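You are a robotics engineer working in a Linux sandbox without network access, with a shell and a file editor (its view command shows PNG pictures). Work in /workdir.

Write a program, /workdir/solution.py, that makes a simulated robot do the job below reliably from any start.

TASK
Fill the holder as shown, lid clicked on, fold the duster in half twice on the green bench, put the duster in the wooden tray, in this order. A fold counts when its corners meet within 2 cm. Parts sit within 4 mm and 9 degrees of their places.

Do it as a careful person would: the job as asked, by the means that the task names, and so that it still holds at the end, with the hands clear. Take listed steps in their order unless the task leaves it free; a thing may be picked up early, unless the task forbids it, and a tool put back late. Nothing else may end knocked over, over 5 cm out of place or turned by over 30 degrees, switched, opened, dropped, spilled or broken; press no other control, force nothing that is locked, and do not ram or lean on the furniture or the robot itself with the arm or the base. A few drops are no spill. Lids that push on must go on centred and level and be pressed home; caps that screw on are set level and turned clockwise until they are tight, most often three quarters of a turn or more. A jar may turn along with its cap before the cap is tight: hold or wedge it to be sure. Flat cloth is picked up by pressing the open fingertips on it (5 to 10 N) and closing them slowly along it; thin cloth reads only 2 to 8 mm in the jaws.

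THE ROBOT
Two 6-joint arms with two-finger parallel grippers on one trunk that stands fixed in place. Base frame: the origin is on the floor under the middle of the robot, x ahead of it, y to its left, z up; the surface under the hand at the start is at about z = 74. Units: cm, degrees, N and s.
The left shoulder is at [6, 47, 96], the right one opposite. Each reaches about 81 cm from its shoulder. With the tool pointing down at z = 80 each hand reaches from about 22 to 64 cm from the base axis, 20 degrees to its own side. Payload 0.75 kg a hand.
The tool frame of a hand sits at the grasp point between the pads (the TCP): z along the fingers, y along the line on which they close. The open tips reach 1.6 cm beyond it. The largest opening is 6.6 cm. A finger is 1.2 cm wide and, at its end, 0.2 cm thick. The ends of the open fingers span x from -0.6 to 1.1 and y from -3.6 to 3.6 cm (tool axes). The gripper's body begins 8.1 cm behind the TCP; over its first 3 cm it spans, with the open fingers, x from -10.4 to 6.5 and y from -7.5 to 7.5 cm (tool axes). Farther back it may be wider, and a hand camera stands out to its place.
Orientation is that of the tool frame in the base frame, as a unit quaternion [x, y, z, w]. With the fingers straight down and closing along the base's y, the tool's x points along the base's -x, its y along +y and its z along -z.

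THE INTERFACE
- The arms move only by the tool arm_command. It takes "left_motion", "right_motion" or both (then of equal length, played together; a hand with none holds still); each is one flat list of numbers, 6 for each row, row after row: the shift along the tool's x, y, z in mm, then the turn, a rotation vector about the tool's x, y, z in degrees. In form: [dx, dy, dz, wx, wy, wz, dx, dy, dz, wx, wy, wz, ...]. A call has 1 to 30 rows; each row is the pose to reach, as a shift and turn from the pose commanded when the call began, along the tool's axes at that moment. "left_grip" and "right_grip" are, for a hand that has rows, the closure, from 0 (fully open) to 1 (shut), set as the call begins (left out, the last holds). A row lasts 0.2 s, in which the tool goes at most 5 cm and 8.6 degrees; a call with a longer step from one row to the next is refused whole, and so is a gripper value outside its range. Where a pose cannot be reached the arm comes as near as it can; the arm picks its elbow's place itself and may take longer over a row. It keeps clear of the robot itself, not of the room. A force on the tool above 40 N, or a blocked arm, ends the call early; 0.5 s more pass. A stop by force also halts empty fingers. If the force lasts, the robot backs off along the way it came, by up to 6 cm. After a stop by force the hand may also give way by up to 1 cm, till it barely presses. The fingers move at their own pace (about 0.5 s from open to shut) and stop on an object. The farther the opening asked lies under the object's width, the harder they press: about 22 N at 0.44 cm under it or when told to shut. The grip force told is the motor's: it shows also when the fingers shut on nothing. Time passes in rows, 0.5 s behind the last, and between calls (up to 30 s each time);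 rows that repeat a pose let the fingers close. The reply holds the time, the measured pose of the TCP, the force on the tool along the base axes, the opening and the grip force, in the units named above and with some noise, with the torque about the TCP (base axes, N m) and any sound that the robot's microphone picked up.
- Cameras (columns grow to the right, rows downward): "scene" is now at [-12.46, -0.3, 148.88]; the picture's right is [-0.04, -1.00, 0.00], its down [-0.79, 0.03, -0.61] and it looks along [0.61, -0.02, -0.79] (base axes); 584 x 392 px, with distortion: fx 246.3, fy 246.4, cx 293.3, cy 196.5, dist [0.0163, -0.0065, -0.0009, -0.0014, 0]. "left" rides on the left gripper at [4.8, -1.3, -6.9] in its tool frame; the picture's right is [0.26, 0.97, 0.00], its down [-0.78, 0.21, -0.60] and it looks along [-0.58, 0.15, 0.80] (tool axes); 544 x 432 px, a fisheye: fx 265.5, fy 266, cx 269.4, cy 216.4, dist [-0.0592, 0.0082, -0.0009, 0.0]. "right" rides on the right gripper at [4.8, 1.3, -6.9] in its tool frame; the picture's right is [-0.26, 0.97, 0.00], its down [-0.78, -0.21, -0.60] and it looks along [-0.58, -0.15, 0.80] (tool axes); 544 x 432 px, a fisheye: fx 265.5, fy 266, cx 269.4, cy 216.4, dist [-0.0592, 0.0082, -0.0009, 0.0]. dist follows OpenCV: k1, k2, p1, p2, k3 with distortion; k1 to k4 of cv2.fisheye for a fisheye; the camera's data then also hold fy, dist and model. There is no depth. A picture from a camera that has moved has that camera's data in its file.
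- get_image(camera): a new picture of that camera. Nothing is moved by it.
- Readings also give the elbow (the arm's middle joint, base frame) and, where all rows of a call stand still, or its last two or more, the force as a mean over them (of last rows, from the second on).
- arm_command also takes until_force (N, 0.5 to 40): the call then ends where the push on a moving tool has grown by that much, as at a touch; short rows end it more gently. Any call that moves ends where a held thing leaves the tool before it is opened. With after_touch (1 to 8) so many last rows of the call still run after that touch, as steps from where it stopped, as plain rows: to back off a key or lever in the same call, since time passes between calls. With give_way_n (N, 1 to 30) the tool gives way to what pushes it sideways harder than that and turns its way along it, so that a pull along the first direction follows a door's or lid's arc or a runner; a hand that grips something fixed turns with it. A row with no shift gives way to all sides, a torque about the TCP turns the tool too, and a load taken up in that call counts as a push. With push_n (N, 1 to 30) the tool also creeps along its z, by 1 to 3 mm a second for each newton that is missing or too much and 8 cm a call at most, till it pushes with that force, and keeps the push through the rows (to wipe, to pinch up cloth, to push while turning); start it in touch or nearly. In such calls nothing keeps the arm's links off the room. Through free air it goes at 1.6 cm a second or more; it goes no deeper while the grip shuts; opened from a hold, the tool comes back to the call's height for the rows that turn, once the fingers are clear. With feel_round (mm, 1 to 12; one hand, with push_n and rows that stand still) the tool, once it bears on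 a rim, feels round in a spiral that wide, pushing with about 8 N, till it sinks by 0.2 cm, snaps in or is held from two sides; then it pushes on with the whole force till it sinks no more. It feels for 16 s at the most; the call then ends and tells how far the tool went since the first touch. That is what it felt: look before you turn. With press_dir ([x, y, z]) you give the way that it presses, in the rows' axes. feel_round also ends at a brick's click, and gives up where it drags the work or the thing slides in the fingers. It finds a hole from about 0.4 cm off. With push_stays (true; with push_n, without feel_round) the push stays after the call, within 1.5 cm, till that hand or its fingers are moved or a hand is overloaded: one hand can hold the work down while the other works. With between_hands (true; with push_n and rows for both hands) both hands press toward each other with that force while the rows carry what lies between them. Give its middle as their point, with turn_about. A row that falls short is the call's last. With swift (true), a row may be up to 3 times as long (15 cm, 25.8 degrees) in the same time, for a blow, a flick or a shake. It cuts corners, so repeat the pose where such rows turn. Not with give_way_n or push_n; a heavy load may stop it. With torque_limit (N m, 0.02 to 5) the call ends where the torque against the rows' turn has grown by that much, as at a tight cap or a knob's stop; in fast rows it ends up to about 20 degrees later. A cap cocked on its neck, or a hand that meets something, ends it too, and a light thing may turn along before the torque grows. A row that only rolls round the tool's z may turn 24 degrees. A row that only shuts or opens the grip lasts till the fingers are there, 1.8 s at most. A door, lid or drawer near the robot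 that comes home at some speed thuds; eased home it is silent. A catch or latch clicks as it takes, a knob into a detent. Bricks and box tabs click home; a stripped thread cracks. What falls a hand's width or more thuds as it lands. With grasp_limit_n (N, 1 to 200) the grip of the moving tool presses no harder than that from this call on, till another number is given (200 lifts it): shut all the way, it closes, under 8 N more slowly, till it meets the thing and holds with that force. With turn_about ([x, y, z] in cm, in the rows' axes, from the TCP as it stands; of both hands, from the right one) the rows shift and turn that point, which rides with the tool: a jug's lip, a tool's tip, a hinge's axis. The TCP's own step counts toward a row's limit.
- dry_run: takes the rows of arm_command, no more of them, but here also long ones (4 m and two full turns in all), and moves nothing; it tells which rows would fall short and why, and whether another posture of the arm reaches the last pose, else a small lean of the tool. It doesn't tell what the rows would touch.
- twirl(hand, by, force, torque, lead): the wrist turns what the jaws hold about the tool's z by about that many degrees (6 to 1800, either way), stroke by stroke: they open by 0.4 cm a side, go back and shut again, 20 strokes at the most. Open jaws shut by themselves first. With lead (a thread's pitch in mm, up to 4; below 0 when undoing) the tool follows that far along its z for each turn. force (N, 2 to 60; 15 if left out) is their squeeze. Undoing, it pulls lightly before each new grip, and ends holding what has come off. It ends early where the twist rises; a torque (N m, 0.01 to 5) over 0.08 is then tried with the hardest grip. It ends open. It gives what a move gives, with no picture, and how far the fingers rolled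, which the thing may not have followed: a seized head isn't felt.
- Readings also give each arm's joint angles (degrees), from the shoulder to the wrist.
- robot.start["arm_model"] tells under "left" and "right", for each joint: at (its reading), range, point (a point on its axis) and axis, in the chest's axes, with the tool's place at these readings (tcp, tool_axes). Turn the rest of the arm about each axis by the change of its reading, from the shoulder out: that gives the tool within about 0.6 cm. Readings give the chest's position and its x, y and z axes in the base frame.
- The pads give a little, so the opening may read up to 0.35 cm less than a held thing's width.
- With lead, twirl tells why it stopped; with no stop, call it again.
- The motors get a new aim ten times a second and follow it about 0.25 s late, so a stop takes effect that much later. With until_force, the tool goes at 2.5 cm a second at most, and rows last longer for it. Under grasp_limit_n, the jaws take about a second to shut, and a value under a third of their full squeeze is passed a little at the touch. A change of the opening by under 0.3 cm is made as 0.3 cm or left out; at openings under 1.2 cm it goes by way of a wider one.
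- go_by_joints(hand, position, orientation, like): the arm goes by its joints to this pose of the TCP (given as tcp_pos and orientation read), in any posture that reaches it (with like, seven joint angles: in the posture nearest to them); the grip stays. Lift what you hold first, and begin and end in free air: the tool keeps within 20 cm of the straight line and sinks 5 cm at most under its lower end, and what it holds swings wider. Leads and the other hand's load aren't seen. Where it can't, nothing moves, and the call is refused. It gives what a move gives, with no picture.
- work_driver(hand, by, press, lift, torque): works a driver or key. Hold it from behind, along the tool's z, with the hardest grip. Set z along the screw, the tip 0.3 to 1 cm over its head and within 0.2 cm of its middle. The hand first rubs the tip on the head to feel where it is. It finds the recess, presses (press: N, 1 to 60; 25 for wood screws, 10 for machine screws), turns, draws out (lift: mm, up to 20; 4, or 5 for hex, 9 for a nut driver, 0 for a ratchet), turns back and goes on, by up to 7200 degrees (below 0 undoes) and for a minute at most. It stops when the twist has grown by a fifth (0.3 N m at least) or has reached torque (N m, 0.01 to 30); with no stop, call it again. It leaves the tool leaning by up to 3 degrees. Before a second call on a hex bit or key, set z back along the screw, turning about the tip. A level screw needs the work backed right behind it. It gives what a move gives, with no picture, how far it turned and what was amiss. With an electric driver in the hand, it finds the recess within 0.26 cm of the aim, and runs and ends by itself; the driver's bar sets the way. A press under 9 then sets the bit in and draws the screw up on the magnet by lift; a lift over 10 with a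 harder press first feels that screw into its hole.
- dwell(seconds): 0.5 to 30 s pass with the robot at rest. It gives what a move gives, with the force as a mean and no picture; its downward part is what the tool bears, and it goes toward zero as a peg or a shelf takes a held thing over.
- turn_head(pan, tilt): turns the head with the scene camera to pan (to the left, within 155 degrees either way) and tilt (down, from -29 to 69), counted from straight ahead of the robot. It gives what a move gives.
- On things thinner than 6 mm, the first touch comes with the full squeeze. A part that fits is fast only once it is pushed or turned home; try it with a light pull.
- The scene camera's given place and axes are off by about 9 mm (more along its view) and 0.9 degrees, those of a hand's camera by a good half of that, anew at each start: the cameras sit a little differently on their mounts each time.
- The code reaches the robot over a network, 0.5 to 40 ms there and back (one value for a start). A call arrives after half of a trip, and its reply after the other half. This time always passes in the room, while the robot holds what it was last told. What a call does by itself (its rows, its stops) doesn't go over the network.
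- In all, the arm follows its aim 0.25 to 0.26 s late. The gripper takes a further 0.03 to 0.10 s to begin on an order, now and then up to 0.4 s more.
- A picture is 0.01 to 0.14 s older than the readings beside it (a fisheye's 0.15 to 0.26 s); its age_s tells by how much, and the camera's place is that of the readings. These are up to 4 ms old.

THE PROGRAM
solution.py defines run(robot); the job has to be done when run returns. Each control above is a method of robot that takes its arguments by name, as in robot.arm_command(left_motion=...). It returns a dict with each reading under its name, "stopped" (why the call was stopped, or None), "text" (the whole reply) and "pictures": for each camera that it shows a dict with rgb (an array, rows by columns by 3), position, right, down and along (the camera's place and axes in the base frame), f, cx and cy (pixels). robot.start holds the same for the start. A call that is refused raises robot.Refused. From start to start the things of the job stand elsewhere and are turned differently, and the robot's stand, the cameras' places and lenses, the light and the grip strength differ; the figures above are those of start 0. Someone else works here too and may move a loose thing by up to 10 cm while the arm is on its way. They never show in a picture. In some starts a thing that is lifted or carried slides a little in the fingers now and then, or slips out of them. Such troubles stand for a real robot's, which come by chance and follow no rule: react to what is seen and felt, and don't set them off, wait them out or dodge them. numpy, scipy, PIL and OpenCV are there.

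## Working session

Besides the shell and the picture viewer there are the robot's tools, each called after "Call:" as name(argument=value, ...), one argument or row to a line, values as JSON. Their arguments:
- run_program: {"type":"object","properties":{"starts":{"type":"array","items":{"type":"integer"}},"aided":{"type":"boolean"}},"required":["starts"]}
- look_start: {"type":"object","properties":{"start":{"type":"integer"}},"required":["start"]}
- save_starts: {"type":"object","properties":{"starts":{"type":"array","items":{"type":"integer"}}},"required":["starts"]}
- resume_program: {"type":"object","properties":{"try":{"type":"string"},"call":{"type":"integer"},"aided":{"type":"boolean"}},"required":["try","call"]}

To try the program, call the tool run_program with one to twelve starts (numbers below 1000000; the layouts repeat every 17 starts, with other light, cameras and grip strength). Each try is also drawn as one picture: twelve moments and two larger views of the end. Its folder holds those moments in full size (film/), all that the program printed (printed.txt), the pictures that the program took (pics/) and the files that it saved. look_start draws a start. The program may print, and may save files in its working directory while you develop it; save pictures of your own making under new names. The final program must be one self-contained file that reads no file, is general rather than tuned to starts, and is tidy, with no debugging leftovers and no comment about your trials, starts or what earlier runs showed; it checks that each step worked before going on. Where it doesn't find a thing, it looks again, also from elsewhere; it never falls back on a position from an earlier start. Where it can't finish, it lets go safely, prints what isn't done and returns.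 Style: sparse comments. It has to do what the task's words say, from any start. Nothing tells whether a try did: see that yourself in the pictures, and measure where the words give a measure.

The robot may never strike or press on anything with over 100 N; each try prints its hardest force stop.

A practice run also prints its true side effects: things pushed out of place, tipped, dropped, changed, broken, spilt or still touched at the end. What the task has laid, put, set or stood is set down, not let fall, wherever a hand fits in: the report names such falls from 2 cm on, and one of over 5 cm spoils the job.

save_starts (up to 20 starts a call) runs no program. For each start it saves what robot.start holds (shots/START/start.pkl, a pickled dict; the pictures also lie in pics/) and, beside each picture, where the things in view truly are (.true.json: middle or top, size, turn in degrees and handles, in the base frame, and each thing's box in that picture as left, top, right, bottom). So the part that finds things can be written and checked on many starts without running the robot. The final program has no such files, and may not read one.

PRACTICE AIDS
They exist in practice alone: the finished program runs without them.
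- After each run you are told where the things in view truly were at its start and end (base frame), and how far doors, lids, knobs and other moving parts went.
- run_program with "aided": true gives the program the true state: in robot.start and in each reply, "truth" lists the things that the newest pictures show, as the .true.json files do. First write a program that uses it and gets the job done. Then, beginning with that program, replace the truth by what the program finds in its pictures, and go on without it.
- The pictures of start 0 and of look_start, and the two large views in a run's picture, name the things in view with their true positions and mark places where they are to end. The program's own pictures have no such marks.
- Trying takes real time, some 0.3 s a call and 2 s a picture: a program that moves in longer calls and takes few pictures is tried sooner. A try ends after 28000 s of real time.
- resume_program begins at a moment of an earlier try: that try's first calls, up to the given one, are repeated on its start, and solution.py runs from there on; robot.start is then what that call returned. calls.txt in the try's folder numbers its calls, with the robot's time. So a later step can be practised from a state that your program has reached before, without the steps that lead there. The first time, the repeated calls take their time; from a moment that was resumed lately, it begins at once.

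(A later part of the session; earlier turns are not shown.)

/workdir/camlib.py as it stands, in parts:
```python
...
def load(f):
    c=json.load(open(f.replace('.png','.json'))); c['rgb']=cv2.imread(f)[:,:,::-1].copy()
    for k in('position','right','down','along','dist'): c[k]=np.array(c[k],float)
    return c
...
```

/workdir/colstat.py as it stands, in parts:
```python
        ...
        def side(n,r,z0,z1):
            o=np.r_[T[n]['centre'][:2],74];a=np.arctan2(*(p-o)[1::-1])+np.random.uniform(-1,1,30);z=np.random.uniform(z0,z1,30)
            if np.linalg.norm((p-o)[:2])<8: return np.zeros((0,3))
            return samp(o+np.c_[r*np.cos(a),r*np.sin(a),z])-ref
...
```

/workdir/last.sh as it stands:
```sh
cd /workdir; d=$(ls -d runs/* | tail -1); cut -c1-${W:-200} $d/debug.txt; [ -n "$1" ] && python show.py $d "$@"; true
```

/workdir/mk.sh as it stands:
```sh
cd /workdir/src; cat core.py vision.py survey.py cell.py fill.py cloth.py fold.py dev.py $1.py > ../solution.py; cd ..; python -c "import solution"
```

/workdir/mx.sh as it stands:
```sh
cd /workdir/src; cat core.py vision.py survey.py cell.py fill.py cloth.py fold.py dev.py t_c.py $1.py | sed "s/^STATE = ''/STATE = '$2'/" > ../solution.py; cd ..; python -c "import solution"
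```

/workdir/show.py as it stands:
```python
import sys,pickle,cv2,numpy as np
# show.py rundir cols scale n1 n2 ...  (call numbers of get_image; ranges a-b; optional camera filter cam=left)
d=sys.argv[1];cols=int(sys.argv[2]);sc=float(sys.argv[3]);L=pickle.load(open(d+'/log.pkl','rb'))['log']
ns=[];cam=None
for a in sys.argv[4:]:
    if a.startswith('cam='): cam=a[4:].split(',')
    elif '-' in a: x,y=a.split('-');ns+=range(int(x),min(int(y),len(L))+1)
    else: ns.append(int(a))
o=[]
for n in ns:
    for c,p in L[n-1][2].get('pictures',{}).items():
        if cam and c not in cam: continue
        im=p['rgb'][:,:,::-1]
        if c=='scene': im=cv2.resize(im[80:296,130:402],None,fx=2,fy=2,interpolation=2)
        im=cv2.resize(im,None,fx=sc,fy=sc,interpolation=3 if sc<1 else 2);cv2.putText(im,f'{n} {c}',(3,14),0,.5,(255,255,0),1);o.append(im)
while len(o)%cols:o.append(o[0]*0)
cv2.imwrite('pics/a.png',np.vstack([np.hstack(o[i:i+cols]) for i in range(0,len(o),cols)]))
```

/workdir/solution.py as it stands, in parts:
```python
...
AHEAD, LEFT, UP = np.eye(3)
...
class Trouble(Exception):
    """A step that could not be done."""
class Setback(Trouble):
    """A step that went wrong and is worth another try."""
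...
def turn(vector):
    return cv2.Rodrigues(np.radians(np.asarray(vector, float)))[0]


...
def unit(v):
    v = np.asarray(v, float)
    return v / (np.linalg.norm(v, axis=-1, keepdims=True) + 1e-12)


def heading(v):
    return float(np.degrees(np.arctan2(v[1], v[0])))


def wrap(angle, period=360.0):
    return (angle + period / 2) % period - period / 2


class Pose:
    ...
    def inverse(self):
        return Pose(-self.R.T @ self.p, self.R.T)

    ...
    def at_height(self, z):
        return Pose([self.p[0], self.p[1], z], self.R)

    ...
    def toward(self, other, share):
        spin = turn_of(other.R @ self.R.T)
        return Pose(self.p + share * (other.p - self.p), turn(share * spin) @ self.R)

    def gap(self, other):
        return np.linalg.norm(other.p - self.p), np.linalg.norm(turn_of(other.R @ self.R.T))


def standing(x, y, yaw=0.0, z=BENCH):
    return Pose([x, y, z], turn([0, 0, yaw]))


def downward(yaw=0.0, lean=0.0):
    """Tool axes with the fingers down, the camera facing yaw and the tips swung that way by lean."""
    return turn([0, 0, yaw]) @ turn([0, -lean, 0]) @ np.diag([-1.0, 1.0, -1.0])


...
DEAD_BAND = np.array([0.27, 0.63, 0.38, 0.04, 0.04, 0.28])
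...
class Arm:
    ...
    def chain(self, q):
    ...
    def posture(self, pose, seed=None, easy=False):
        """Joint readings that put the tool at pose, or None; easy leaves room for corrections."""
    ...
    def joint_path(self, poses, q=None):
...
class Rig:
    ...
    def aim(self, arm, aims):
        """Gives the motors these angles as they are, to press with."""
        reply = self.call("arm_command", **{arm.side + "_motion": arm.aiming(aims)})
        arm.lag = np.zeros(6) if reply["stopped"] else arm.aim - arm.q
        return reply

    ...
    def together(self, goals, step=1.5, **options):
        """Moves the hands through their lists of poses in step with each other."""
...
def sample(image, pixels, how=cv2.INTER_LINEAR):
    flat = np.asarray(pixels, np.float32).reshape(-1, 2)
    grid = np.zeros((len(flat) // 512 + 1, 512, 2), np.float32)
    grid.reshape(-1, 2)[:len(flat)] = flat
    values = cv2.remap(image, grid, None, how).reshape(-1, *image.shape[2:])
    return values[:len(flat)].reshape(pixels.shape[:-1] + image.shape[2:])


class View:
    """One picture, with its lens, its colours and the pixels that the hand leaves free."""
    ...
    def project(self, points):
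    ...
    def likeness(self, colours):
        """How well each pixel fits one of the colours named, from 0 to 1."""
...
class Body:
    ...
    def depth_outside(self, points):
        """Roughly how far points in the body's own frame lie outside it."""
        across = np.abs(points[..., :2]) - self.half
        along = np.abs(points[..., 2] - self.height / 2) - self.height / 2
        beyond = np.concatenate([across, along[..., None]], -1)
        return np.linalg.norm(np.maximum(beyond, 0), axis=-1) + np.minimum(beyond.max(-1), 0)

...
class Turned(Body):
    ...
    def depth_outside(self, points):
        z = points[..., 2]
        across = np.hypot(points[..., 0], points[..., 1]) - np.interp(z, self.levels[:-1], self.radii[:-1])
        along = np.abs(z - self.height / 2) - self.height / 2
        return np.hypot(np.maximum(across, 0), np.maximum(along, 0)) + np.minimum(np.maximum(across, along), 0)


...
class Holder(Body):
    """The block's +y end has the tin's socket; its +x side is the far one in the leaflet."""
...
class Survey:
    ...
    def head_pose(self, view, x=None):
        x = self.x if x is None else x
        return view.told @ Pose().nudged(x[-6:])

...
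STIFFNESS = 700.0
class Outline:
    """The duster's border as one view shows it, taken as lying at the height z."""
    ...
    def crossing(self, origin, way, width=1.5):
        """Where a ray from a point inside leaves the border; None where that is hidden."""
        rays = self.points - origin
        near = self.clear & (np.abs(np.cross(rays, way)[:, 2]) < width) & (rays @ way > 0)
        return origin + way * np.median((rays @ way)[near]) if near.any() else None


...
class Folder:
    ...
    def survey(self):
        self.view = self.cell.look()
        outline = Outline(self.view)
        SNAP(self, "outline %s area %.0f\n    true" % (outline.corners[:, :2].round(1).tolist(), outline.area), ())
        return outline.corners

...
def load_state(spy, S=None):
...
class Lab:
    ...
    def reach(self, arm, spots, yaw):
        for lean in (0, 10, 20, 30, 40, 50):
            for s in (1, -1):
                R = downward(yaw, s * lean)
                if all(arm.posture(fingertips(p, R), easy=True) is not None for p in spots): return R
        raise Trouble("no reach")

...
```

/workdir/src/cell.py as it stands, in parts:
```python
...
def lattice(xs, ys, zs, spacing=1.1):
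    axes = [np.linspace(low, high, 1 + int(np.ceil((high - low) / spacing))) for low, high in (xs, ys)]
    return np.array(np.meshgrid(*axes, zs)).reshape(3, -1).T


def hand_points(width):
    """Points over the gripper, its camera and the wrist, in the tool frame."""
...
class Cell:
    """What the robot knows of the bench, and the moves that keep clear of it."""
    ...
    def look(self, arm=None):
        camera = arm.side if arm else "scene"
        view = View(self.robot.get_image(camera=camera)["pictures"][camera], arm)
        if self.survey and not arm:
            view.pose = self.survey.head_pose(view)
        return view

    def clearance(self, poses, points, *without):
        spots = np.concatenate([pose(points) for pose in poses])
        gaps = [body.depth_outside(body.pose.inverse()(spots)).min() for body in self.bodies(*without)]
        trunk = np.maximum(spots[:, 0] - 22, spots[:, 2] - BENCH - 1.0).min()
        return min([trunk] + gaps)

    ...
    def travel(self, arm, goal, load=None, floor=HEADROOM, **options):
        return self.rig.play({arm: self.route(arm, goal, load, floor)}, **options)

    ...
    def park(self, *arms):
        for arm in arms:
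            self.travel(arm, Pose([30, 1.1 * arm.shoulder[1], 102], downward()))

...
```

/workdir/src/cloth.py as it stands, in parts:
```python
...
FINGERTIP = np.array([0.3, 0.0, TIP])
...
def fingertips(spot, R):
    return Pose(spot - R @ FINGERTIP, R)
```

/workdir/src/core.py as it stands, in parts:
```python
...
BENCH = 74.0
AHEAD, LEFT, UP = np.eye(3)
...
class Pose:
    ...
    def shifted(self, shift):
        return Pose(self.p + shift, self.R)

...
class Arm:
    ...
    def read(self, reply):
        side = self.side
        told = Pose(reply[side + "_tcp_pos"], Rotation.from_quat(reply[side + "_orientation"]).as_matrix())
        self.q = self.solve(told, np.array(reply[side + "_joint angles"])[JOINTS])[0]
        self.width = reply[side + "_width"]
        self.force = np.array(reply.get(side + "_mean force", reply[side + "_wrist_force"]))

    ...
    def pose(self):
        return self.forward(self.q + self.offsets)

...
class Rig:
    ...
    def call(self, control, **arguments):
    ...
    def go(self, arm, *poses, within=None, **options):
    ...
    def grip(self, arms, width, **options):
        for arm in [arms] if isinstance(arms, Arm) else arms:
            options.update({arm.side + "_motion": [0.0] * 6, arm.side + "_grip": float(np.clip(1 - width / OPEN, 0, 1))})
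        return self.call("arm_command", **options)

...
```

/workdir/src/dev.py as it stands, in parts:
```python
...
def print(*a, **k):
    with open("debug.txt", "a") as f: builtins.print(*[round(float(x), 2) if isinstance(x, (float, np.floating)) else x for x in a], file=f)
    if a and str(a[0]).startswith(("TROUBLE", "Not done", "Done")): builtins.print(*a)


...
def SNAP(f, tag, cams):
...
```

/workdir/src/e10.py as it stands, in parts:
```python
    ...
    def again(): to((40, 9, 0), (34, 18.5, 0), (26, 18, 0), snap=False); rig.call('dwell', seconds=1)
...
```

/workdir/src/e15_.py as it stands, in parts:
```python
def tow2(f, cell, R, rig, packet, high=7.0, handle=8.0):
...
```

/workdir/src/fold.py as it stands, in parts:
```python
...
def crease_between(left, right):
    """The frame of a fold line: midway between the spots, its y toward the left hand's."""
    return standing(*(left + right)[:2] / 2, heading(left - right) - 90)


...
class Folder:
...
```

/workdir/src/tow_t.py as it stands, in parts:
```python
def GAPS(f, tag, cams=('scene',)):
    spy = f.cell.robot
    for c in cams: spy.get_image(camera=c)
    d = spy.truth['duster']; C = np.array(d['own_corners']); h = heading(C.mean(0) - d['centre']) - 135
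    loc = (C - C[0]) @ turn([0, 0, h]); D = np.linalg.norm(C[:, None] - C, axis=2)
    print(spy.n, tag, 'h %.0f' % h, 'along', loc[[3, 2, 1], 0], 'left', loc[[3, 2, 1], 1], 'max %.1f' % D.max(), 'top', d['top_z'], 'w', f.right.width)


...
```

Call:
resume_program(
  try="runs/034_start14",
  call=340,
  aided=true,
)

```text
start 14: the program ran to its end; ended at 600 s after 25 calls; force stops 0; side effects: none; picture: runs/042_start14/film.png
truly, at the start (base frame, cm): polish tin middle [42.9, 17.9, 76.1], turned -173.0 degrees; lemon oil bottle middle [39.8, 43.7, 78.7], turned 147.0 degrees; round wax brush middle [44.9, 34.7, 79.6], turned -68.0 degrees; pale filler stick middle [45.1, 24.0, 77.1], turned -115.0 degrees; dark filler stick middle [28.2, 32.2, 77.1], turned -125.0 degrees; red lid middle [37.4, 34.0, 74.6], turned -174.0 degrees; duster middle [47.0, -3.1, 74.0], its own corners [[29.7, 14.9, 74.1], [29.4, -19.5, 74.1], [63.5, -20.3, 74.1], [63.8, 14.0, 74.1]], 100% lying open; green bench top [65.0, -3.0, 74.0], turned -90.0 degrees; wooden tray top [44.2, -36.3, 74.5], turned -78.0 degrees
truly, at the end (base frame, cm): polish tin middle [55.1, 38.6, 77.1], turned -123.0 degrees; lemon oil bottle middle [55.1, 31.8, 79.7], turned -164.0 degrees; round wax brush middle [55.0, 26.5, 80.6], turned -23.0 degrees; pale filler stick middle [53.0, 21.6, 78.1], turned -91.0 degrees; dark filler stick middle [57.2, 21.6, 78.1], turned -91.0 degrees; red lid middle [55.1, 38.6, 78.8], turned -138.0 degrees; duster middle [45.0, -36.3, 75.0], its own corners [[35.9, -28.6, 74.6], [36.4, -29.9, 74.9], [36.0, -29.0, 74.7], [36.2, -28.9, 74.7]], 26% lying open; green bench top [65.0, -3.0, 74.0], turned -90.0 degrees; wooden tray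 top [44.2, -36.3, 74.5], turned -78.0 degrees; wooden tray middle [44.2, -36.3, 75.5], turned -78.0 degrees
```

```bash
cd /workdir; sh last.sh 4 0.62 1-60
```

```text
[37.78 -4.97 74.  ] -0.32
goal -32.66 z [1.2  1.69 4.45 7.   7.   7.   7.   7.   5.63 3.43 1.5 ]
5 start h 3 along [0.5  0.41 0.25] left [ 0.08  0.28 -1.11] max 1.4 top 76.9 w 0.17
7 tow [ 39.45 -20.11] -34 h -36 along [0.44 0.33 0.23] left [ 0.07  0.23 -1.19] max 1.4 top 79.2 w 0.17
9 tow [ 37.16 -26.43] -45 h -53 along [0.42 0.26 0.1 ] left [ 0.06  0.18 -1.2 ] max 1.4 top 82.7 w 0.17
12 tow [ 36.47 -33.33] -48 h -52 along [0.48 0.33 0.19] left [ 0.13  0.25 -1.05] max 1.3 top 82.7 w 0.17
14 tow [ 37.46 -40.11] -44 h -54 along [ 0.38  0.22 -0.01] left [-0.15 -0.04 -1.22] max 1.5 top 82.4 w 0.17
17 tow [ 41.9  -45.17] -29 h -35 along [ 0.06 -0.11 -0.67] left [-0.08 -0.2  -0.96] max 1.2 top 80.4 w 0.17
19 tow [ 52.33 -42.6 ] 11 h 6 along [0.27 0.06 0.35] left [-0.33 -0.41 -1.44] max 1.5 top 77.1 w 0.17
22 clear h 6 along [0.27 0.06 0.36] left [-0.33 -0.41 -1.34] max 1.4 top 77.1 w 3.29
[45.0, -36.3, 75.0] [ 43.94 -37.23  74.  ]
```

View /workdir/pics/a.png

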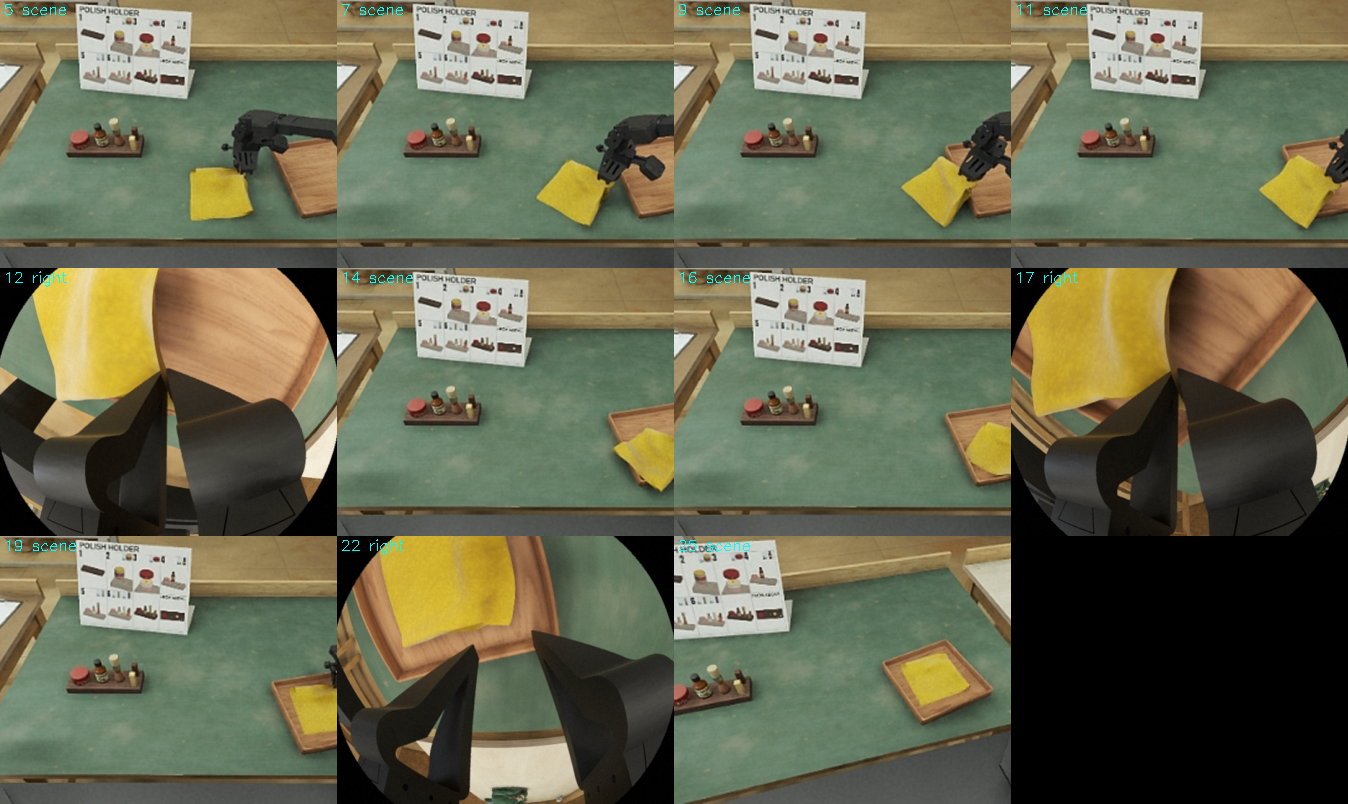

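```bash
cd /workdir; python - <<'E'
s=open('src/e15_.py').read()
a=s.index("def exp"); open('src/tow_t.py','a').write(s[:a])
E
cat > src/e16_.py <<'E'


def exp(lab, L, R, rig):
    f = Folder(lab.cell); f.side = 34.3; cell = lab.cell
    cr = crease_between(L.pose(FINGERTIP), R.pose(FINGERTIP))
    packet = cr @ Pose([-7.1, 0, 0]); g = R.pose
    rig.grip(L, 3.3); rig.go(L, L.pose.shifted(8 * UP), L.pose.shifted(10 * UP + 7 * LEFT)); cell.park(L)
    GAPS(f, 'held', ('right',))
    rig.grip(R, 4.5); GAPS(f, 'open', ('right',)); rig.go(R, g.shifted(7 * UP)); rig.call('dwell', seconds=1); GAPS(f, 'off', ('right', 'scene'))
    tool = fingertips(g(FINGERTIP) * (1, 1, 0) + (BENCH + 0.4) * UP, g.R)
    rig.go(R, tool, step=1, within=0.15); print(R.pose.p - tool.p, R.force); GAPS(f, 'down', ('right',))
    rig.grip(R, 0, grasp_limit_n=30); GAPS(f, 'shut', ('right',))
    tow2(f, cell, R, rig, packet)
E
cat src/e16_.py src/tow_t.py > src/e16.py; sh mx.sh e16 s14_f2
```

```text
(no output)
```

Call:
resume_program(
  try="runs/034_start14",
  call=340,
  aided=true,
)

```text
start 14: the program ran to its end; ended at 612 s after 39 calls; force stops 0; side effects: none; picture: runs/043_start14/film.png
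truly, at the start (base frame, cm): polish tin middle [42.9, 17.9, 76.1], turned -173.0 degrees; lemon oil bottle middle [39.8, 43.7, 78.7], turned 147.0 degrees; round wax brush middle [44.9, 34.7, 79.6], turned -68.0 degrees; pale filler stick middle [45.1, 24.0, 77.1], turned -115.0 degrees; dark filler stick middle [28.2, 32.2, 77.1], turned -125.0 degrees; red lid middle [37.4, 34.0, 74.6], turned -174.0 degrees; duster middle [47.0, -3.1, 74.0], its own corners [[29.7, 14.9, 74.1], [29.4, -19.5, 74.1], [63.5, -20.3, 74.1], [63.8, 14.0, 74.1]], 100% lying open; green bench top [65.0, -3.0, 74.0], turned -90.0 degrees; wooden tray top [44.2, -36.3, 74.5], turned -78.0 degrees
truly, at the end (base frame, cm): polish tin middle [55.1, 38.6, 77.1], turned -123.0 degrees; lemon oil bottle middle [55.1, 31.8, 79.7], turned -164.0 degrees; round wax brush middle [55.0, 26.5, 80.6], turned -23.0 degrees; pale filler stick middle [53.0, 21.6, 78.1], turned -91.0 degrees; dark filler stick middle [57.2, 21.6, 78.1], turned -91.0 degrees; red lid middle [55.1, 38.6, 78.8], turned -138.0 degrees; duster middle [44.5, -36.8, 75.0], its own corners [[34.7, -29.8, 74.6], [35.6, -30.9, 74.9], [35.0, -30.2, 74.7], [35.1, -30.1, 74.7]], 26% lying open; green bench top [65.0, -3.0, 74.0], turned -90.0 degrees; wooden tray top [44.2, -36.3, 74.5], turned -78.0 degrees; wooden tray middle [44.2, -36.3, 75.5], turned -78.0 degrees
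```

```bash
cd /workdir; sh last.sh 4 0.62 1-60 cam=right
```

```text
4 held h 3 along [0.5  0.41 0.24] left [ 0.07  0.18 -1.11] max 1.3 top 76.9 w 0.17
6 open h 1 along [0.4  0.3  0.18] left [ 0.09  0.19 -1.1 ] max 1.3 top 77.2 w 4.54
10 off h 1 along [0.4  0.3  0.18] left [ 0.09  0.19 -1.1 ] max 1.3 top 77.1 w 4.54
[ 0.07 -0.04  0.01] [-0.9 -1.2  2.7]
15 down h 0 along [0.5  0.4  0.39] left [ 0.1  0.2 -1.1] max 1.3 top 76.8 w 4.54
17 shut h 3 along [0.5  0.41 0.42] left [-0.03  0.08 -1.33] max 1.4 top 76.8 w 0.17
goal -33.13 z [1.2  1.66 4.41 7.   7.   7.   7.   7.   5.63 3.43 1.5 ]
19 start h 3 along [0.5  0.4  0.43] left [-0.03  0.08 -1.32] max 1.4 top 76.9 w 0.17
21 tow [ 39.43 -20.06] -34 h -34 along [0.5  0.44 0.4 ] left [-0.02  0.06 -1.3 ] max 1.4 top 78.9 w 0.17
23 tow [ 37.16 -26.38] -45 h -51 along [0.5  0.42 0.36] left [-0.02  0.05 -1.31] max 1.4 top 82.6 w 0.17
26 tow [ 36.49 -33.26] -47 h -50 along [0.56 0.42 0.39] left [ 0.05  0.04 -1.24] max 1.3 top 82.5 w 0.17
28 tow [ 37.48 -40.03] -43 h -47 along [ 0.29 -0.14 -0.24] left [-0.27 -0.15 -1.14] max 1.7 top 82.3 w 0.17
31 tow [ 41.9  -45.09] -29 h -31 along [ 0.02 -0.21 -0.43] left [-0.22 -0.24 -0.84] max 1.0 top 80.3 w 0.17
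33 tow [ 52.25 -42.65] 11 h 10 along [0.34 0.22 0.67] left [-0.37 -0.45 -1.34] max 1.5 top 77.0 w 0.17
36 clear h 10 along [0.34 0.22 0.69] left [-0.37 -0.45 -1.24] max 1.5 top 77.1 w 3.29
[44.5, -36.8, 75.0] [ 43.94 -37.23  74.  ]
```

View /workdir/pics/a.png

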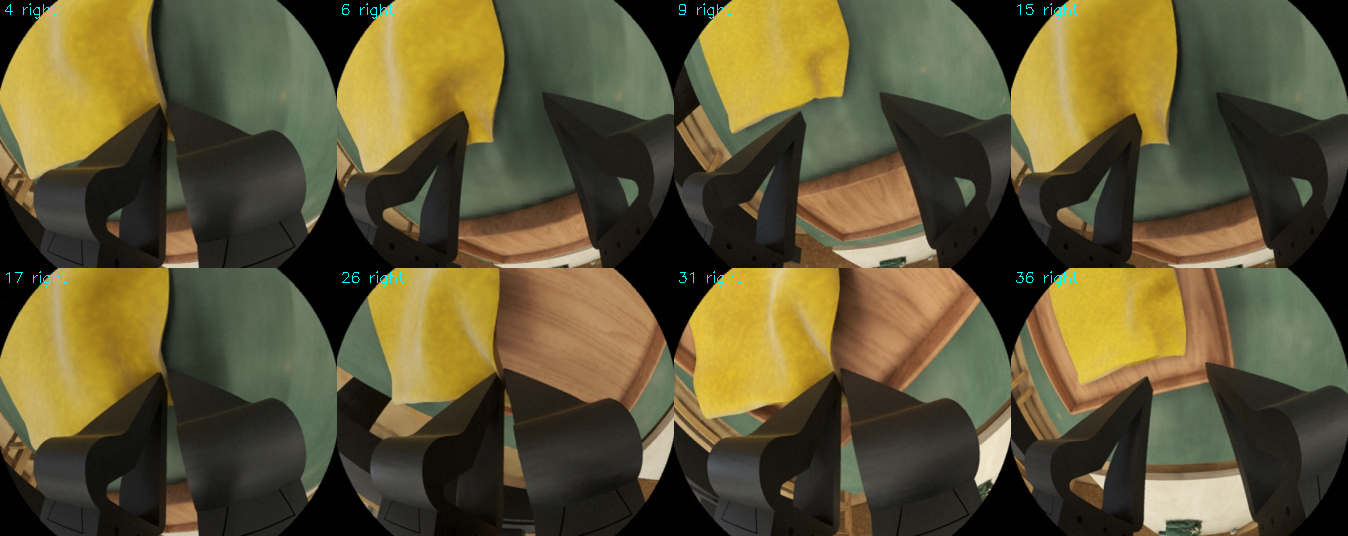

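```bash
cd /workdir; cat > t34.py <<'E'
import pickle,numpy as np,solution
from solution import *
from builtins import print
def views(d):
    D=pickle.load(open(d+'/log.pkl','rb'))
    class Fake: pass
    spy=Fake(); spy.start=D['start']; cell=load_state(spy,D['state'])
    for i,(n,kw,r) in enumerate(D['log']):
        if n=='get_image':
            c=kw['camera']; arm={'left':cell.rig.left,'right':cell.rig.right}.get(c)
            v=View(r['pictures'][c],arm)
            if not arm: v.pose=cell.survey.head_pose(v)
            yield i+1,c,v,r,cell
        elif 'left_tcp_pos' in r:
            for a in cell.rig.arms: a.read(r)
if __name__=='__main__':
  for n,c,v,r,cell in views('runs/043_start14'):
    if n==4: tip=cell.rig.right.pose(FINGERTIP); print('tip',tip)
    if n in (9,10,36,39):
        for z in (0.3,1.0,2.0):
            o=Outline(v,BENCH+z); print(n,c,z,(o.corners-tip)[:,:2].round(1).tolist(),round(o.area))
        if n==39: print(cell.tray.pose.inverse()(Outline(v,BENCH+1).corners))
E
python t34.py; grep -n "pairs" runs/028_start14/debug.txt | cut -c1-170; grep -n "halves\|ends" runs/028_start14/debug.txt runs/032_start14/debug.txt | cut -c1-200
```

```text
tip [ 44.93 -11.89  74.86]
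9 right 0.3 [[-15.3, 11.9], [-16.8, -2.6], [-0.6, -2.0], [1.2, 7.4]] 216
9 right 1.0 [[-14.6, 11.5], [-15.9, -2.4], [-0.6, -1.9], [1.3, 7.1]] 197
9 right 2.0 [[-13.6, 11.0], [-14.7, -2.0], [-0.4, -1.4], [1.1, 7.0]] 172
10 scene 0.3 [[-15.7, 14.1], [-14.2, -2.4], [0.6, -1.6], [1.1, 14.4]] 294
10 scene 1.0 [[-16.2, 13.9], [-14.7, -2.1], [0.1, -1.4], [0.6, 14.4]] 287
10 scene 2.0 [[-16.7, 13.9], [-15.4, -1.9], [-0.7, -1.1], [-0.7, 14.6]] 280
36 right 0.3 [[-10.7, -19.4], [-8.2, -35.9], [7.7, -33.1], [7.1, -22.2]] 243
36 right 1.0 [[-9.9, -19.7], [-7.7, -35.5], [7.7, -32.9], [6.9, -22.4]] 226
36 right 2.0 [[-9.1, -20.1], [-6.8, -35.0], [7.7, -32.5], [6.9, -22.6]] 202
39 scene 0.3 [[-10.4, -19.1], [-5.7, -36.1], [9.8, -33.1], [7.1, -16.9]] 327
39 scene 1.0 [[-10.9, -18.9], [-5.9, -35.9], [9.1, -32.9], [6.6, -16.6]] 321
39 scene 2.0 [[-11.4, -18.4], [-6.9, -35.1], [8.3, -32.1], [5.3, -16.1]] 312
[[-8.51  8.27  0.  ]
 [-6.88 -9.37  0.  ]
 [ 8.42 -9.32  0.  ]
 [ 9.09  7.11  0.  ]]
2:    true [[29.7,14.9],[29.4,-19.5],[63.5,-20.3],[63.8,14.0]] top 74.2 w 2.2 6.59 pairs 34.1 all 48.8
10:15 borne [[29.6,14.9],[29.4,-19.5],[63.5,-20.3],[63.8,14.0]] top 74.2 w 4.5 4.5 pairs 34.2 all 48.9
11:18 pinched [[31.7,14.9],[31.6,-19.5],[61.3,-20.2],[61.4,14.1]] top 75.6 w 0.21 0.23 pairs 29.7 all 45.9
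14:22 up6 [[33.5,15.1],[33.2,-19.3],[59.0,-20.1],[59.0,14.3]] top 81.2 w 0.21 0.23 pairs 25.8 all 43.5
15:24 hanging [[23.4,14.8,76.8],[23.5,-19.5,76.5],[23.8,-20.1,76.6],[23.5,14.1,77.1]] top 93.5 w 0.21 0.23 pairs 0.8 all 34.9
16:26 laid [[27.8,15.0,74.2],[28.0,-19.4,74.2],[28.5,-20.1],[28.5,14.2]] top 76.5 w 0.21 0.23 pairs 1.1 all 35.1
18:    true [[27.8,15.0,74.2],[28.0,-19.5,74.2],[28.5,-20.1],[28.4,14.2]] top 75.5 w 3.31 3.33 pairs 1.0 all 35.1
runs/028_start14/debug.txt:12:  halves left [-12.88  12.52] 0.21
runs/028_start14/debug.txt:13:  halves right [-12.89  12.89] 0.23
runs/032_start14/debug.txt:14:  left ends [ 30.25  14.13  29.51 -20.49] 34.62 rim [27.25 -3.47]
runs/032_start14/debug.txt:15:  right ends [ 38.38 -20.72  39.12  13.25] 33.98 rim [44.64 -3.96]
runs/032_start14/debug.txt:21:  halves left [-13.7   13.05] 0.21
runs/032_start14/debug.txt:22:  halves right [-14.16  14.96] 0.17
```

```bash
cd /workdir; cp src/fold.py src/fold_old.py; python - <<'E'
s=open('src/cell.py').read()
s=s.replace("""        trunk = np.maximum(spots[:, 0] - 22, spots[:, 2] - BENCH - 1.0).min()
""","""        trunk = np.maximum(spots[:, 0] - 19, spots[:, 2] - BENCH - 10).min()
""")
open('src/cell.py','w').write(s)
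E
cat > src/fold.py <<'E'


PINCH = 4.5
INSET = 2.3
# The fold line's way down, in lengths of what hangs from it: shallow, so that the layers stay taut.
LAYING = np.array([[-0.44, 0, 1.05], [-0.44, 0, 0.88], [0.09, 0, 0.41], [0.61, 0, 0.146], [0.79, 0, 0.117], [0.9, 0, 0.04]])


def crease_between(left, right):
    """The frame of a fold line: midway between the spots, its y toward the left hand's."""
    return standing(*(left + right)[:2] / 2, heading(left - right) - 90)


def pinch_spots(edges, first=3.0):
    a, b = (edge.mean(0) for edge in edges)
    return np.array([a + first * unit(b - a), b + 3.0 * unit(a - b)])


def extents(corners):
    """The outline's length ahead and across."""
    sides = np.linalg.norm(corners - np.roll(corners, 1, 0), axis=1)
    return sides[::2].mean(), sides[1::2].mean()


class Folder:
    def __init__(self, cell):
        self.cell, self.rig = cell, cell.rig
        self.left, self.right = self.arms = cell.rig.arms
        self.hand = hand_points(PINCH)
        self.side = self.view = self.packet = None
        self.slant, self.horn = 0.0, -1

    # ------------------------------------------------------------ planning

    def is_free(self, frame, xs, ys):
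        """Whether this rectangle lies on the bench, clear of what stands there."""
        spots = frame(lattice(xs, ys, [0.0], 1.0))
        bench = sample(self.view.likeness("green yellow straw"), self.view.project(spots))
        near = spots[:, 0] < spots[:, 0].min() + 4
        return (bench[near] > 0.3).mean() > 0.97 and self.cell.clearance([Pose(1.5 * UP)], spots) > 0.8

    def grips(self, arm, spot, frames, yaws, *without):
        """Ways to hold the fingertips at spot that the arm can keep through the frames, the most upright first."""
        for lean in (0, 10, -10, 18, -18, 25, -25, 32, -32, 38, -38, 44, -44):
            for yaw in yaws:
                tool, q = fingertips(spot, downward(yaw, lean)), None
                if tool(self.hand[self.hand[:, 2] < -6])[:, 2].min() < (4.0 if without else 1.3):
                    continue
                poses = [frame @ tool for frame in frames]
                for pose in poses:
                    q = arm.posture(pose, q, easy=pose is poses[0])
                    if q is None or q[2] < 18:
                        break
                else:
                    if self.cell.clearance(poses, self.hand, *without) > 1.3:
                        yield tool

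    def stations(self, crease, landing):
        """The frames that the fold line passes from the bench up, round and down again."""
        length = self.side / 2
        top, way = crease.shifted((length + 1) * UP), [landing @ Pose(length * step) for step in LAYING]
        return [crease, crease.shifted(9 * UP), top] + [top.toward(way[0], share) for share in (0.25, 0.5, 0.75)] + way

    def plan_hands(self, spots, frames):
        """Tool poses at two spots that keep the hands within reach and clear of each other through the frames."""
        options = []
        for arm, spot, yaws in zip(self.arms, frames[0].inverse()(spots), ((-90, 90), (90, -90))):
            options.append(list(itertools.islice(self.grips(arm, spot, frames, yaws), 9)))
            if not options[-1]:
                return None
        for pair in sorted(itertools.product(*options), key=lambda pair: sum(tool.R[2, 2] for tool in pair)):
            if cKDTree(pair[0](self.hand)).query(pair[1](self.hand))[0].min() > 3.0:
                return {arm: frames[0] @ tool for arm, tool in zip(self.arms, pair)}

    def plan_fold(self, spots, landing):
        return self.plan_hands(spots, self.stations(crease_between(*spots), landing))

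    def plan_second(self, near, far, horns=(-1, 1)):
        """For a strip with these long edges: the side that its spine ends on, the landing and the hands."""
        spots, quarter = pinch_spots([near, far], 0.5), self.side / 4
        for horn in horns:
            for landing in (standing(near.mean(0)[0] + dx, y) for dx in (0, 2) for y in (5 * horn, 8 * horn, 2 * horn, -horn)):
                if self.is_free(landing, (-2, 2 * quarter + 1), (-quarter - 1, quarter + 1)):
                    hands = self.plan_fold(spots[::-horn], landing)
                    if hands and self.plan_tow(landing @ Pose(quarter * AHEAD), horn * LEFT * (quarter - 2) + (quarter - 1.5) * AHEAD):
                        return horn, landing, hands

    def landings(self):
        """Places for the first fold that leave the second one within reach."""
        half = self.side / 2
        places = sorted(itertools.product(np.arange(25, 44, 1.5), np.arange(-13, 13, 1.5)), key=lambda p: np.hypot(p[0] - 29.5, p[1] + 5))
        free = [standing(*p) for p in places if self.is_free(standing(*p), (-2, half + 1), (-half - 0.5, half + 0.5))]
        for horn, landing in itertools.product((-1, 1), free):
            # The strip never lands quite where it is meant to.
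            strips = [[landing([[dx, half + dy, 0], [dx, dy - half, 0]]) + slip * AHEAD for dx in (0.5, half)] for slip, dy in ((1, -horn), (-0.5, 0))]
            if all(self.plan_second(*strip, (horn,)) for strip in strips):
                yield landing

    def plan_first(self, corners):
        """How far the duster must be drawn in first, the landing and the hands."""
        landings = list(itertools.islice(self.landings(), 3))
        print("landings", [l.p[:2] for l in landings])
        for shift in [0 * AHEAD] + [turn([0, 0, way]) @ AHEAD * far for far in (3, 6, 9, 12) for way in (180, 155, 205, 135, 225)]:
            moved = corners + shift
            border = np.linspace(moved, np.roll(moved, 1, 0), 20).reshape(-1, 3)
            if shift.any() and (self.cell.clearance([Pose(3 * UP)], border) < 0.5 or not self.is_free(standing(*moved[:2].mean(0)[:2]), (1, 3), (-5, 5))):
                continue
            for landing in landings:
                hands = self.plan_fold(pinch_spots([moved[[0, 3]], moved[[1, 2]]]), landing)
                if hands:
                    return shift, landing, hands
        raise Trouble("the duster lies where the hands can't fold it")

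    def plan_tow(self, packet, spot):
        """Tool poses that draw the packet into the tray by a spot on it; it follows like a trailer on its axle."""
        tray = self.cell.tray
        axle = standing(*(-0.16 * (self.side / 2) ** 2 * spot / (spot @ spot))[:2], heading(spot), 0)
        start, t = packet @ axle, np.linspace(0, 1, 25)[:, None]
        goals = [tray.pose @ Pose(R=turn([0, 0, yaw])) @ axle for yaw in range(0, 360, 90)]
        far = np.linalg.norm(goals[0].p - start.p)
        for goal in sorted(goals, key=lambda g: abs(wrap(heading(g.R[:, 0]) - heading(g.p - start.p if far > 12 else start.R[:, 0]))))[:2]:
            handle = min(8.0, 0.3 * np.linalg.norm(goal.p - start.p))
            knots = np.array([start.p, start.p + handle * start.R[:, 0], goal.p - handle * goal.R[:, 0], goal.p])
            curve = np.hstack([(1 - t) ** 3, 3 * t * (1 - t) ** 2, 3 * t * t * (1 - t), t ** 3]) @ knots
            ways = np.hstack([(1 - t) ** 2, 2 * t * (1 - t), t * t]) @ np.diff(knots, axis=0)
            frames = [standing(*p[:2], heading(way)) @ axle.inverse() for p, way in zip(curve, ways)]
            outside = np.minimum.accumulate([tray.depth_outside(tray.pose.inverse()(frame(spot) + 1.5 * UP)) for frame in frames])
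            rises = np.minimum(np.interp(outside, [1, 8], [7, 1.2]), np.interp(np.linalg.norm(curve - goal.p, axis=1), [0, 7], [1.5, 7]))
            frames = [packet] + [frame.shifted(rise * UP) for frame, rise in zip(frames, rises)]
            for tool in self.grips(self.right, spot, frames, (90, -90), tray):
                return frames, tool

    # ------------------------------------------------------------ handling

    def bear(self, arm, tool, force=7.0):
        """Sets both fingertips on the cloth evenly and presses with the shoulder and elbow, which keeps them level."""
        rig = self.rig
        rig.go(arm, tool.shifted(1.2 * UP), within=0.2)
        if arm.pose.gap(tool)[0] > 2.5:
            raise Setback(f"the {arm.side} hand can't get to the duster")
        goal, trim, extra = tool.shifted(0.2 * UP), np.zeros(6), 1.0
        for attempt in range(7):
            q = arm.posture(goal, arm.q)
            if q is None:
                break
            pose, axes, points = arm.chain(q)
            lever = -np.cross(axes, pose.p - points)[:, 2]
            slack = DEAD_BAND * np.clip(lever / 8, -1, 1)
            lifted = arm.joint_path([goal.shifted(0.3 * UP)], q)[0] - slack
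            load = extra * (lever * force / STIFFNESS + slack)
            rig.aim(arm, [lifted + trim] * (2 if attempt else 0) + [q + share * load + trim for share in (0.5, 0.8, 1, 1, 1)])
            tilt = np.degrees(np.arcsin(arm.pose.R[2, 1]))
            if 0.6 * force < arm.force[2] < 1.6 * force and abs(tilt) < 0.22:
                break
            goal = goal.at_height(arm.pose.p[2])
            extra += 0.2 * (int(arm.force[2] < 0.6 * force) - int(arm.force[2] > 1.6 * force))
            gain = np.cross(axes, tool.R[:, 1])[:, 2] * (0, 0, 0, 1, 1, 0)
            trim -= 0.8 * tilt * gain / (gain @ gain)
        print('   bear', attempt, arm.pose.p - tool.p, 'tilt', tilt, 'F', arm.force)

    def sides(self, outline, middle, across):
        ends = [outline.crossing(middle, way) for way in (-across, across)]
        if any(end is None for end in ends):
            raise Setback("the duster's sides are not to be seen")
        return np.array(ends)

    def aim_at(self, arm, edge, inward, inset, depth, aside):
        """The spot inset from an edge that lies midway between the borders on both sides, taken at that depth."""
        outline = Outline(self.cell.look(arm))
        across = np.cross(UP, inward)
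        ends = self.sides(outline, edge.mean(0) + depth * inward, across)
        rim = outline.crossing(ends.mean(0) + aside * LEFT, -inward, 2.5)
        if rim is None:
            raise Setback("the duster's edge is not to be seen")
        print(" ", arm.side, "ends", np.ravel(ends)[[0, 1, 3, 4]], np.linalg.norm(ends[1] - ends[0]), "spot", (rim + inset * inward)[:2])
        return rim + inset * inward

    def hover(self, tools):
        """Brings the hands over the duster, the second from its own side."""
        first, second = self.arms
        self.rig.grip(self.arms, PINCH)
        self.cell.travel(first, tools[first], floor=84)
        self.cell.travel(second, tools[second].shifted(-10 * LEFT), floor=84)
        self.rig.go(second, tools[second])

    def withdraw(self):
        self.rig.together({arm: [arm.pose.shifted(8 * UP), arm.pose.shifted(10 * UP + 7 * unit(arm.shoulder * (0, 1, 0)))] for arm in self.arms})
        self.cell.park(*self.arms)

    def draw(self, edge, inward, shift):
        """Slides the duster by pressing both hands on it behind an edge; tells whether they could reach."""
        across = unit(np.cross(UP, inward))
        across *= np.sign(across[1])
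        for depth in (5, 7, 9, 11):
            spots = edge.mean(0) + depth * inward + np.outer((10, -10), across)
            frame = crease_between(*spots)
            hands = self.plan_hands(spots, [frame, frame.shifted(shift), frame.shifted(shift + 10 * UP), frame.shifted(8 * UP)])
            if hands:
                self.hover({arm: tool.shifted(8 * UP) for arm, tool in hands.items()})
                self.rig.together({arm: [tool.shifted(1.5 * UP)] for arm, tool in hands.items()})
                for arm, tool in hands.items():
                    self.bear(arm, tool, 5.0)
                self.rig.together({arm: [arm.pose.shifted(shift * share - 0.4 * UP) for share in (0.1, 1)] for arm in self.arms}, step=0.7, pressing=True)
                SNAP(self, "drawn %s %s" % (self.left.force, self.right.force), ())
                self.withdraw()
                return True

    def halves(self, crease):
        out = []
        for arm in self.arms:
            try:
                outline = Outline(self.cell.look(arm))
                tip = arm.pose(FINGERTIP) * (1, 1, 0) + BENCH * UP
                inward = unit((crease.p - tip) * (1, 1, 0))
                out.append(np.abs((self.sides(outline, tip + 1.5 * inward, crease.R[:, 0]) - tip) @ crease.R[:, 0]))
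            except Setback as e:
                out.append(str(e))
        print("  halves", out)

    def fold(self, edges, landing, hands, insets):
        """Pinches the fold line at both ends, lifts till the halves hang together and lays them down."""
        rig = self.rig
        spots = [hands[arm](FINGERTIP) for arm in self.arms]
        self.hover({arm: hands[arm] @ Pose(-11 * UP) for arm in self.arms})
        inwards = [unit(spots[1] - spots[0]), unit(spots[0] - spots[1])]
        spots = [self.aim_at(*row, *how) for *row, how in zip(self.arms, edges, inwards, insets)]
        crease = crease_between(*spots)
        tools = {arm: fingertips(spot, hands[arm].R) for arm, spot in zip(self.arms, spots)}
        rig.together({arm: [tool @ Pose(-2.5 * UP)] for arm, tool in tools.items()})
        for arm in self.arms:
            self.bear(arm, tools[arm])
        rig.grip(self.arms, 0, grasp_limit_n=30)
        SNAP(self, "pinched", ())
        hands = {arm: crease.inverse() @ tool for arm, tool in tools.items()}
        frames = self.stations(crease, landing)

        def carry(frames):
            reply = rig.together({arm: [frame @ hands[arm] for frame in frames] for arm in self.arms})
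            if reply["stopped"] or min(arm.width for arm in self.arms) < 0.08:
                raise Setback("the duster is not in both hands")

        carry([crease.shifted(2 * UP)])
        self.halves(crease)
        carry([crease.shifted(6 * UP)])
        self.halves(crease)
        carry(frames[1:-5])
        SNAP(self, "hanging", ())
        carry(frames[-5:])
        rig.grip(self.arms, 3.3)
        self.withdraw()

    def survey(self):
        self.view = self.cell.look()
        outline = Outline(self.view)
        SNAP(self, "outline %s area %.0f ext %.1f %.1f\n    true" % (outline.corners[:, :2].round(1).tolist(), outline.area, *extents(outline.corners)), ())
        return outline.corners

    def fold_first(self):
        self.rig.call("turn_head", pan=0, tilt=52)
        for attempt in range(4):
            corners = self.survey()
            self.side = self.side or np.mean(extents(corners)) + 0.4
            shift, landing, hands = self.plan_first(corners)
            print("plan", shift, landing.p, DESC(hands))
            if not shift.any():
                return self.fold([corners[[0, 3]], corners[[1, 2]]], landing, hands, [(INSET, 2.5, 0)] * 2)
            if not self.draw(corners[:2], unit(corners[3] - corners[0]), shift + unit(shift)):
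                break
        raise Trouble("the duster can't be drawn within reach")

    def fold_second(self):
        corners = self.survey()
        plan = self.plan_second(corners[:2], corners[2:])
        if not plan:
            raise Trouble("the folded duster lies where the hands can't fold it again")
        self.horn, landing, hands = plan
        print("plan", self.horn, landing.p, DESC(hands))
        # At the open edge only the lower layer, which juts out, is pinched; the upper one rides on it.
        self.fold([corners[:2], corners[2:]][::-self.horn], landing, hands, [(1.2, 2.0, -0.35), (INSET, 6.5, -0.1)][::-self.horn])
        self.packet = landing @ Pose(self.side / 4 * AHEAD)

    def stow(self):
        cell, rig, arm = self.cell, self.rig, self.right
        corners = self.survey()
        sides = corners[[3, 2]] - corners[[0, 1]]
        yaw = heading(sides.sum(0) + np.cross(corners[0] + corners[3] - corners[1] - corners[2], UP))
        packet = standing(*corners.mean(0)[:2], heading(self.packet.R[:, 0]) + wrap(yaw - heading(self.packet.R[:, 0]), 90))
        way = packet.R @ (1, self.horn, 0)
        corner = corners[np.argmax(corners @ way)]
        offset = np.array([0.5, -2.0 * self.horn, 0])
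        plan = self.plan_tow(packet, packet.inverse()(corner) + offset)
        if not plan:
            raise Trouble("the folded duster lies where the hand can't draw it into the tray")
        rig.grip(arm, PINCH)
        cell.travel(arm, (packet @ plan[1]) @ Pose(-8 * UP), floor=82)
        seen = Outline(cell.look(arm), BENCH + 1.0).corner(corner, way)
        print("corner", corner, seen, DESC({arm: packet @ plan[1]}))
        if seen is None:
            raise Setback("the duster's corner is not to be seen")
        tool = fingertips(seen + packet.R @ offset + 0.4 * UP, packet.R @ plan[1].R)
        rig.go(arm, tool.shifted(4 * UP), tool, step=1.2, within=0.15)
        rig.grip(arm, 0, grasp_limit_n=30)
        SNAP(self, "horn", ("right",))
        frames, tool = self.plan_tow(packet, packet.inverse()(seen) + offset) or plan
        reply = rig.go(arm, *[frame @ tool for frame in frames[1:]], step=2.0)
        SNAP(self, "towed", ())
        rig.grip(arm, 3.3)
        rig.go(arm, arm.pose.shifted(10 * UP))
        cell.look(arm)
        cell.park(arm)
        rig.call("turn_head", pan=-25, tilt=48)
        corners = self.survey()
        print("in tray", cell.tray.pose.inverse()(corners)[:, :2].round(1).tolist())
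E
cat >> src/dev.py <<'E'


def DESC(hands):
    return [(round(heading(-t.R[:, 0])), round(np.degrees(np.arcsin(-t.R[2, 0])))) for t in hands.values()]
E
cat > t30.py <<'E'
import pickle,numpy as np,json,glob,time,sys
import solution
from solution import *
from builtins import print
solution.print=lambda *a,**k:None
class Fake:
    def __init__(s,st): s.start=st
def make(s):
    st=pickle.load(open(f'shots/{s}/start.pkl','rb'))
    T=json.load(open(glob.glob(f'shots/{s}/pics/*scene*.true.json')[0])); T=T.get('things',T) if isinstance(T,dict) else T
    D={t['name']:t for t in T}; c=Cell(Fake(st)); b=[t['top'] for t in T if t['name']=='green bench'][0]
    v=View(st['pictures']['scene'])
    c.holder.pose=standing(b[0]-10,b[1]+34)
    t=D['wooden tray']; c.tray.pose=standing(*(t.get('centre') or t['top'])[:2],t['yaw'])
    for p in c.parts:
        x,y,_=Holder.sockets.get(p.name,Holder.sockets['tin']); p.pose=c.holder.pose@Pose([x,y,1 if p.name!='lid' else 4.2])
    f=Folder(c); f.view=v; f.side=34.3; edge=c.holder.pose.p[0]-31
    def is_free(frame,xs,ys):
        spots=frame(lattice(xs,ys,[0.],1.)); return spots[:,0].min()>edge+0.3 and c.clearance([Pose(1.5*UP)],spots)>0.8
    f.is_free=is_free
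    C=np.array(D['duster']['own_corners']); C[:,2]=74
    return f,c,C
if __name__=='__main__':
  for s in ([int(a) for a in sys.argv[1:]] or range(17)):
    f,c,C=make(s); t0=time.time()
    try:
        sh,l,h=f.plan_first(C); half=17.15; t1=time.time()
        e,l2,h2=f.plan_second(*(l([[dx,half,0],[dx,-half,0]]) for dx in (0.5,half)))
        q=8.57; fr,tool=f.plan_tow(l2@Pose(q*AHEAD),e*LEFT*(q-2)+(q-1.5)*AHEAD)
        print(s,c.holder.pose.p[:2],'shift',sh[:2],'land',l.p[:2],DESC(h),'| horn',e,l2.p[:2],DESC(h2),'tow',DESC({0:tool}),round(heading(fr[-1].R[:,0])),'%.0fs'%(t1-t0))
    except Trouble as e: print(s,c.holder.pose.p[:2],e,'%.0fs'%(time.time()-t0))
E
sh mk.sh t_fill; timeout 560 python -u t30.py
```

```text
0 [55. 31.] shift [0. 0.] land [31.  -2.5] [(-90, 0), (90, 0)] | horn -1 [31.5 -5. ] [(0, 32), (0, 10)] tow [(90, 0)] -15 271s
1 [60. 26.] shift [-3.  0.] land [32.5 -5.5] [(-89, 10), (91, 0)] | horn -1 [33. -5.] [(0, 32), (0, 10)] tow [(90, 0)] 2 3s
2 [60. 26.] shift [-3.  0.] land [32.5 -5.5] [(-89, 25), (91, 0)] | horn -1 [33. -5.] [(0, 32), (0, 10)] tow [(90, 0)] -80 4s
3 [50. 36.] shift [0. 0.] land [29.5 -4. ] [(-84, 0), (96, 0)] | horn -1 [30. -5.] [(0, 25), (0, 0)] tow [(90, 0)] 15 17s
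4 [55. 31.] shift [0. 0.] land [29.5 -5.5] [(-92, 0), (88, 0)] | horn -1 [30. -5.] [(0, 25), (0, 0)] tow [(90, 0)] -4 5s
5 [60. 16.] shift [-3.  0.] land [32.5 -8.5] [(-91, 32), (89, 0)] | horn -1 [33. -8.] [(0, 32), (0, 0)] tow [(90, 0)] -7 80s
6 [55. 31.] shift [0. 0.] land [29.5 -5.5] [(-93, 0), (87, 0)] | horn -1 [30. -5.] [(0, 25), (0, 0)] tow [(90, 0)] -63 8s
7 [55. 21.] shift [0. 0.] land [29.5 -5.5] [(-96, 18), (84, 0)] | horn -1 [30. -5.] [(0, 25), (0, 0)] tow [(90, 0)] -83 11s
8 [55. 31.] shift [0. 0.] land [29.5 -5.5] [(-91, 0), (89, 0)] | horn -1 [30. -5.] [(0, 25), (0, 0)] tow [(90, 0)] -63 11s
9 [55. 31.] shift [0. 0.] land [29.5 -5.5] [(-86, 0), (94, 0)] | horn -1 [30. -5.] [(0, 25), (0, 0)] tow [(90, 0)] 15 6s
10 [55. 21.] shift [0. 0.] land [29.5 -5.5] [(86, -10), (86, 0)] | horn -1 [30. -5.] [(0, 25), (0, 0)] tow [(90, 0)] 1 6s
11 [55. 36.] shift [0. 0.] land [29.5 -5.5] [(-91, 0), (89, 0)] | horn -1 [30. -5.] [(0, 25), (0, 0)] tow [(90, 0)] -67 9s
12 [50. 31.] shift [0. 0.] land [29.5 -5.5] [(-92, 0), (88, 0)] | horn -1 [30. -5.] [(0, 25), (0, 0)] tow [(90, 0)] -6 11s
```

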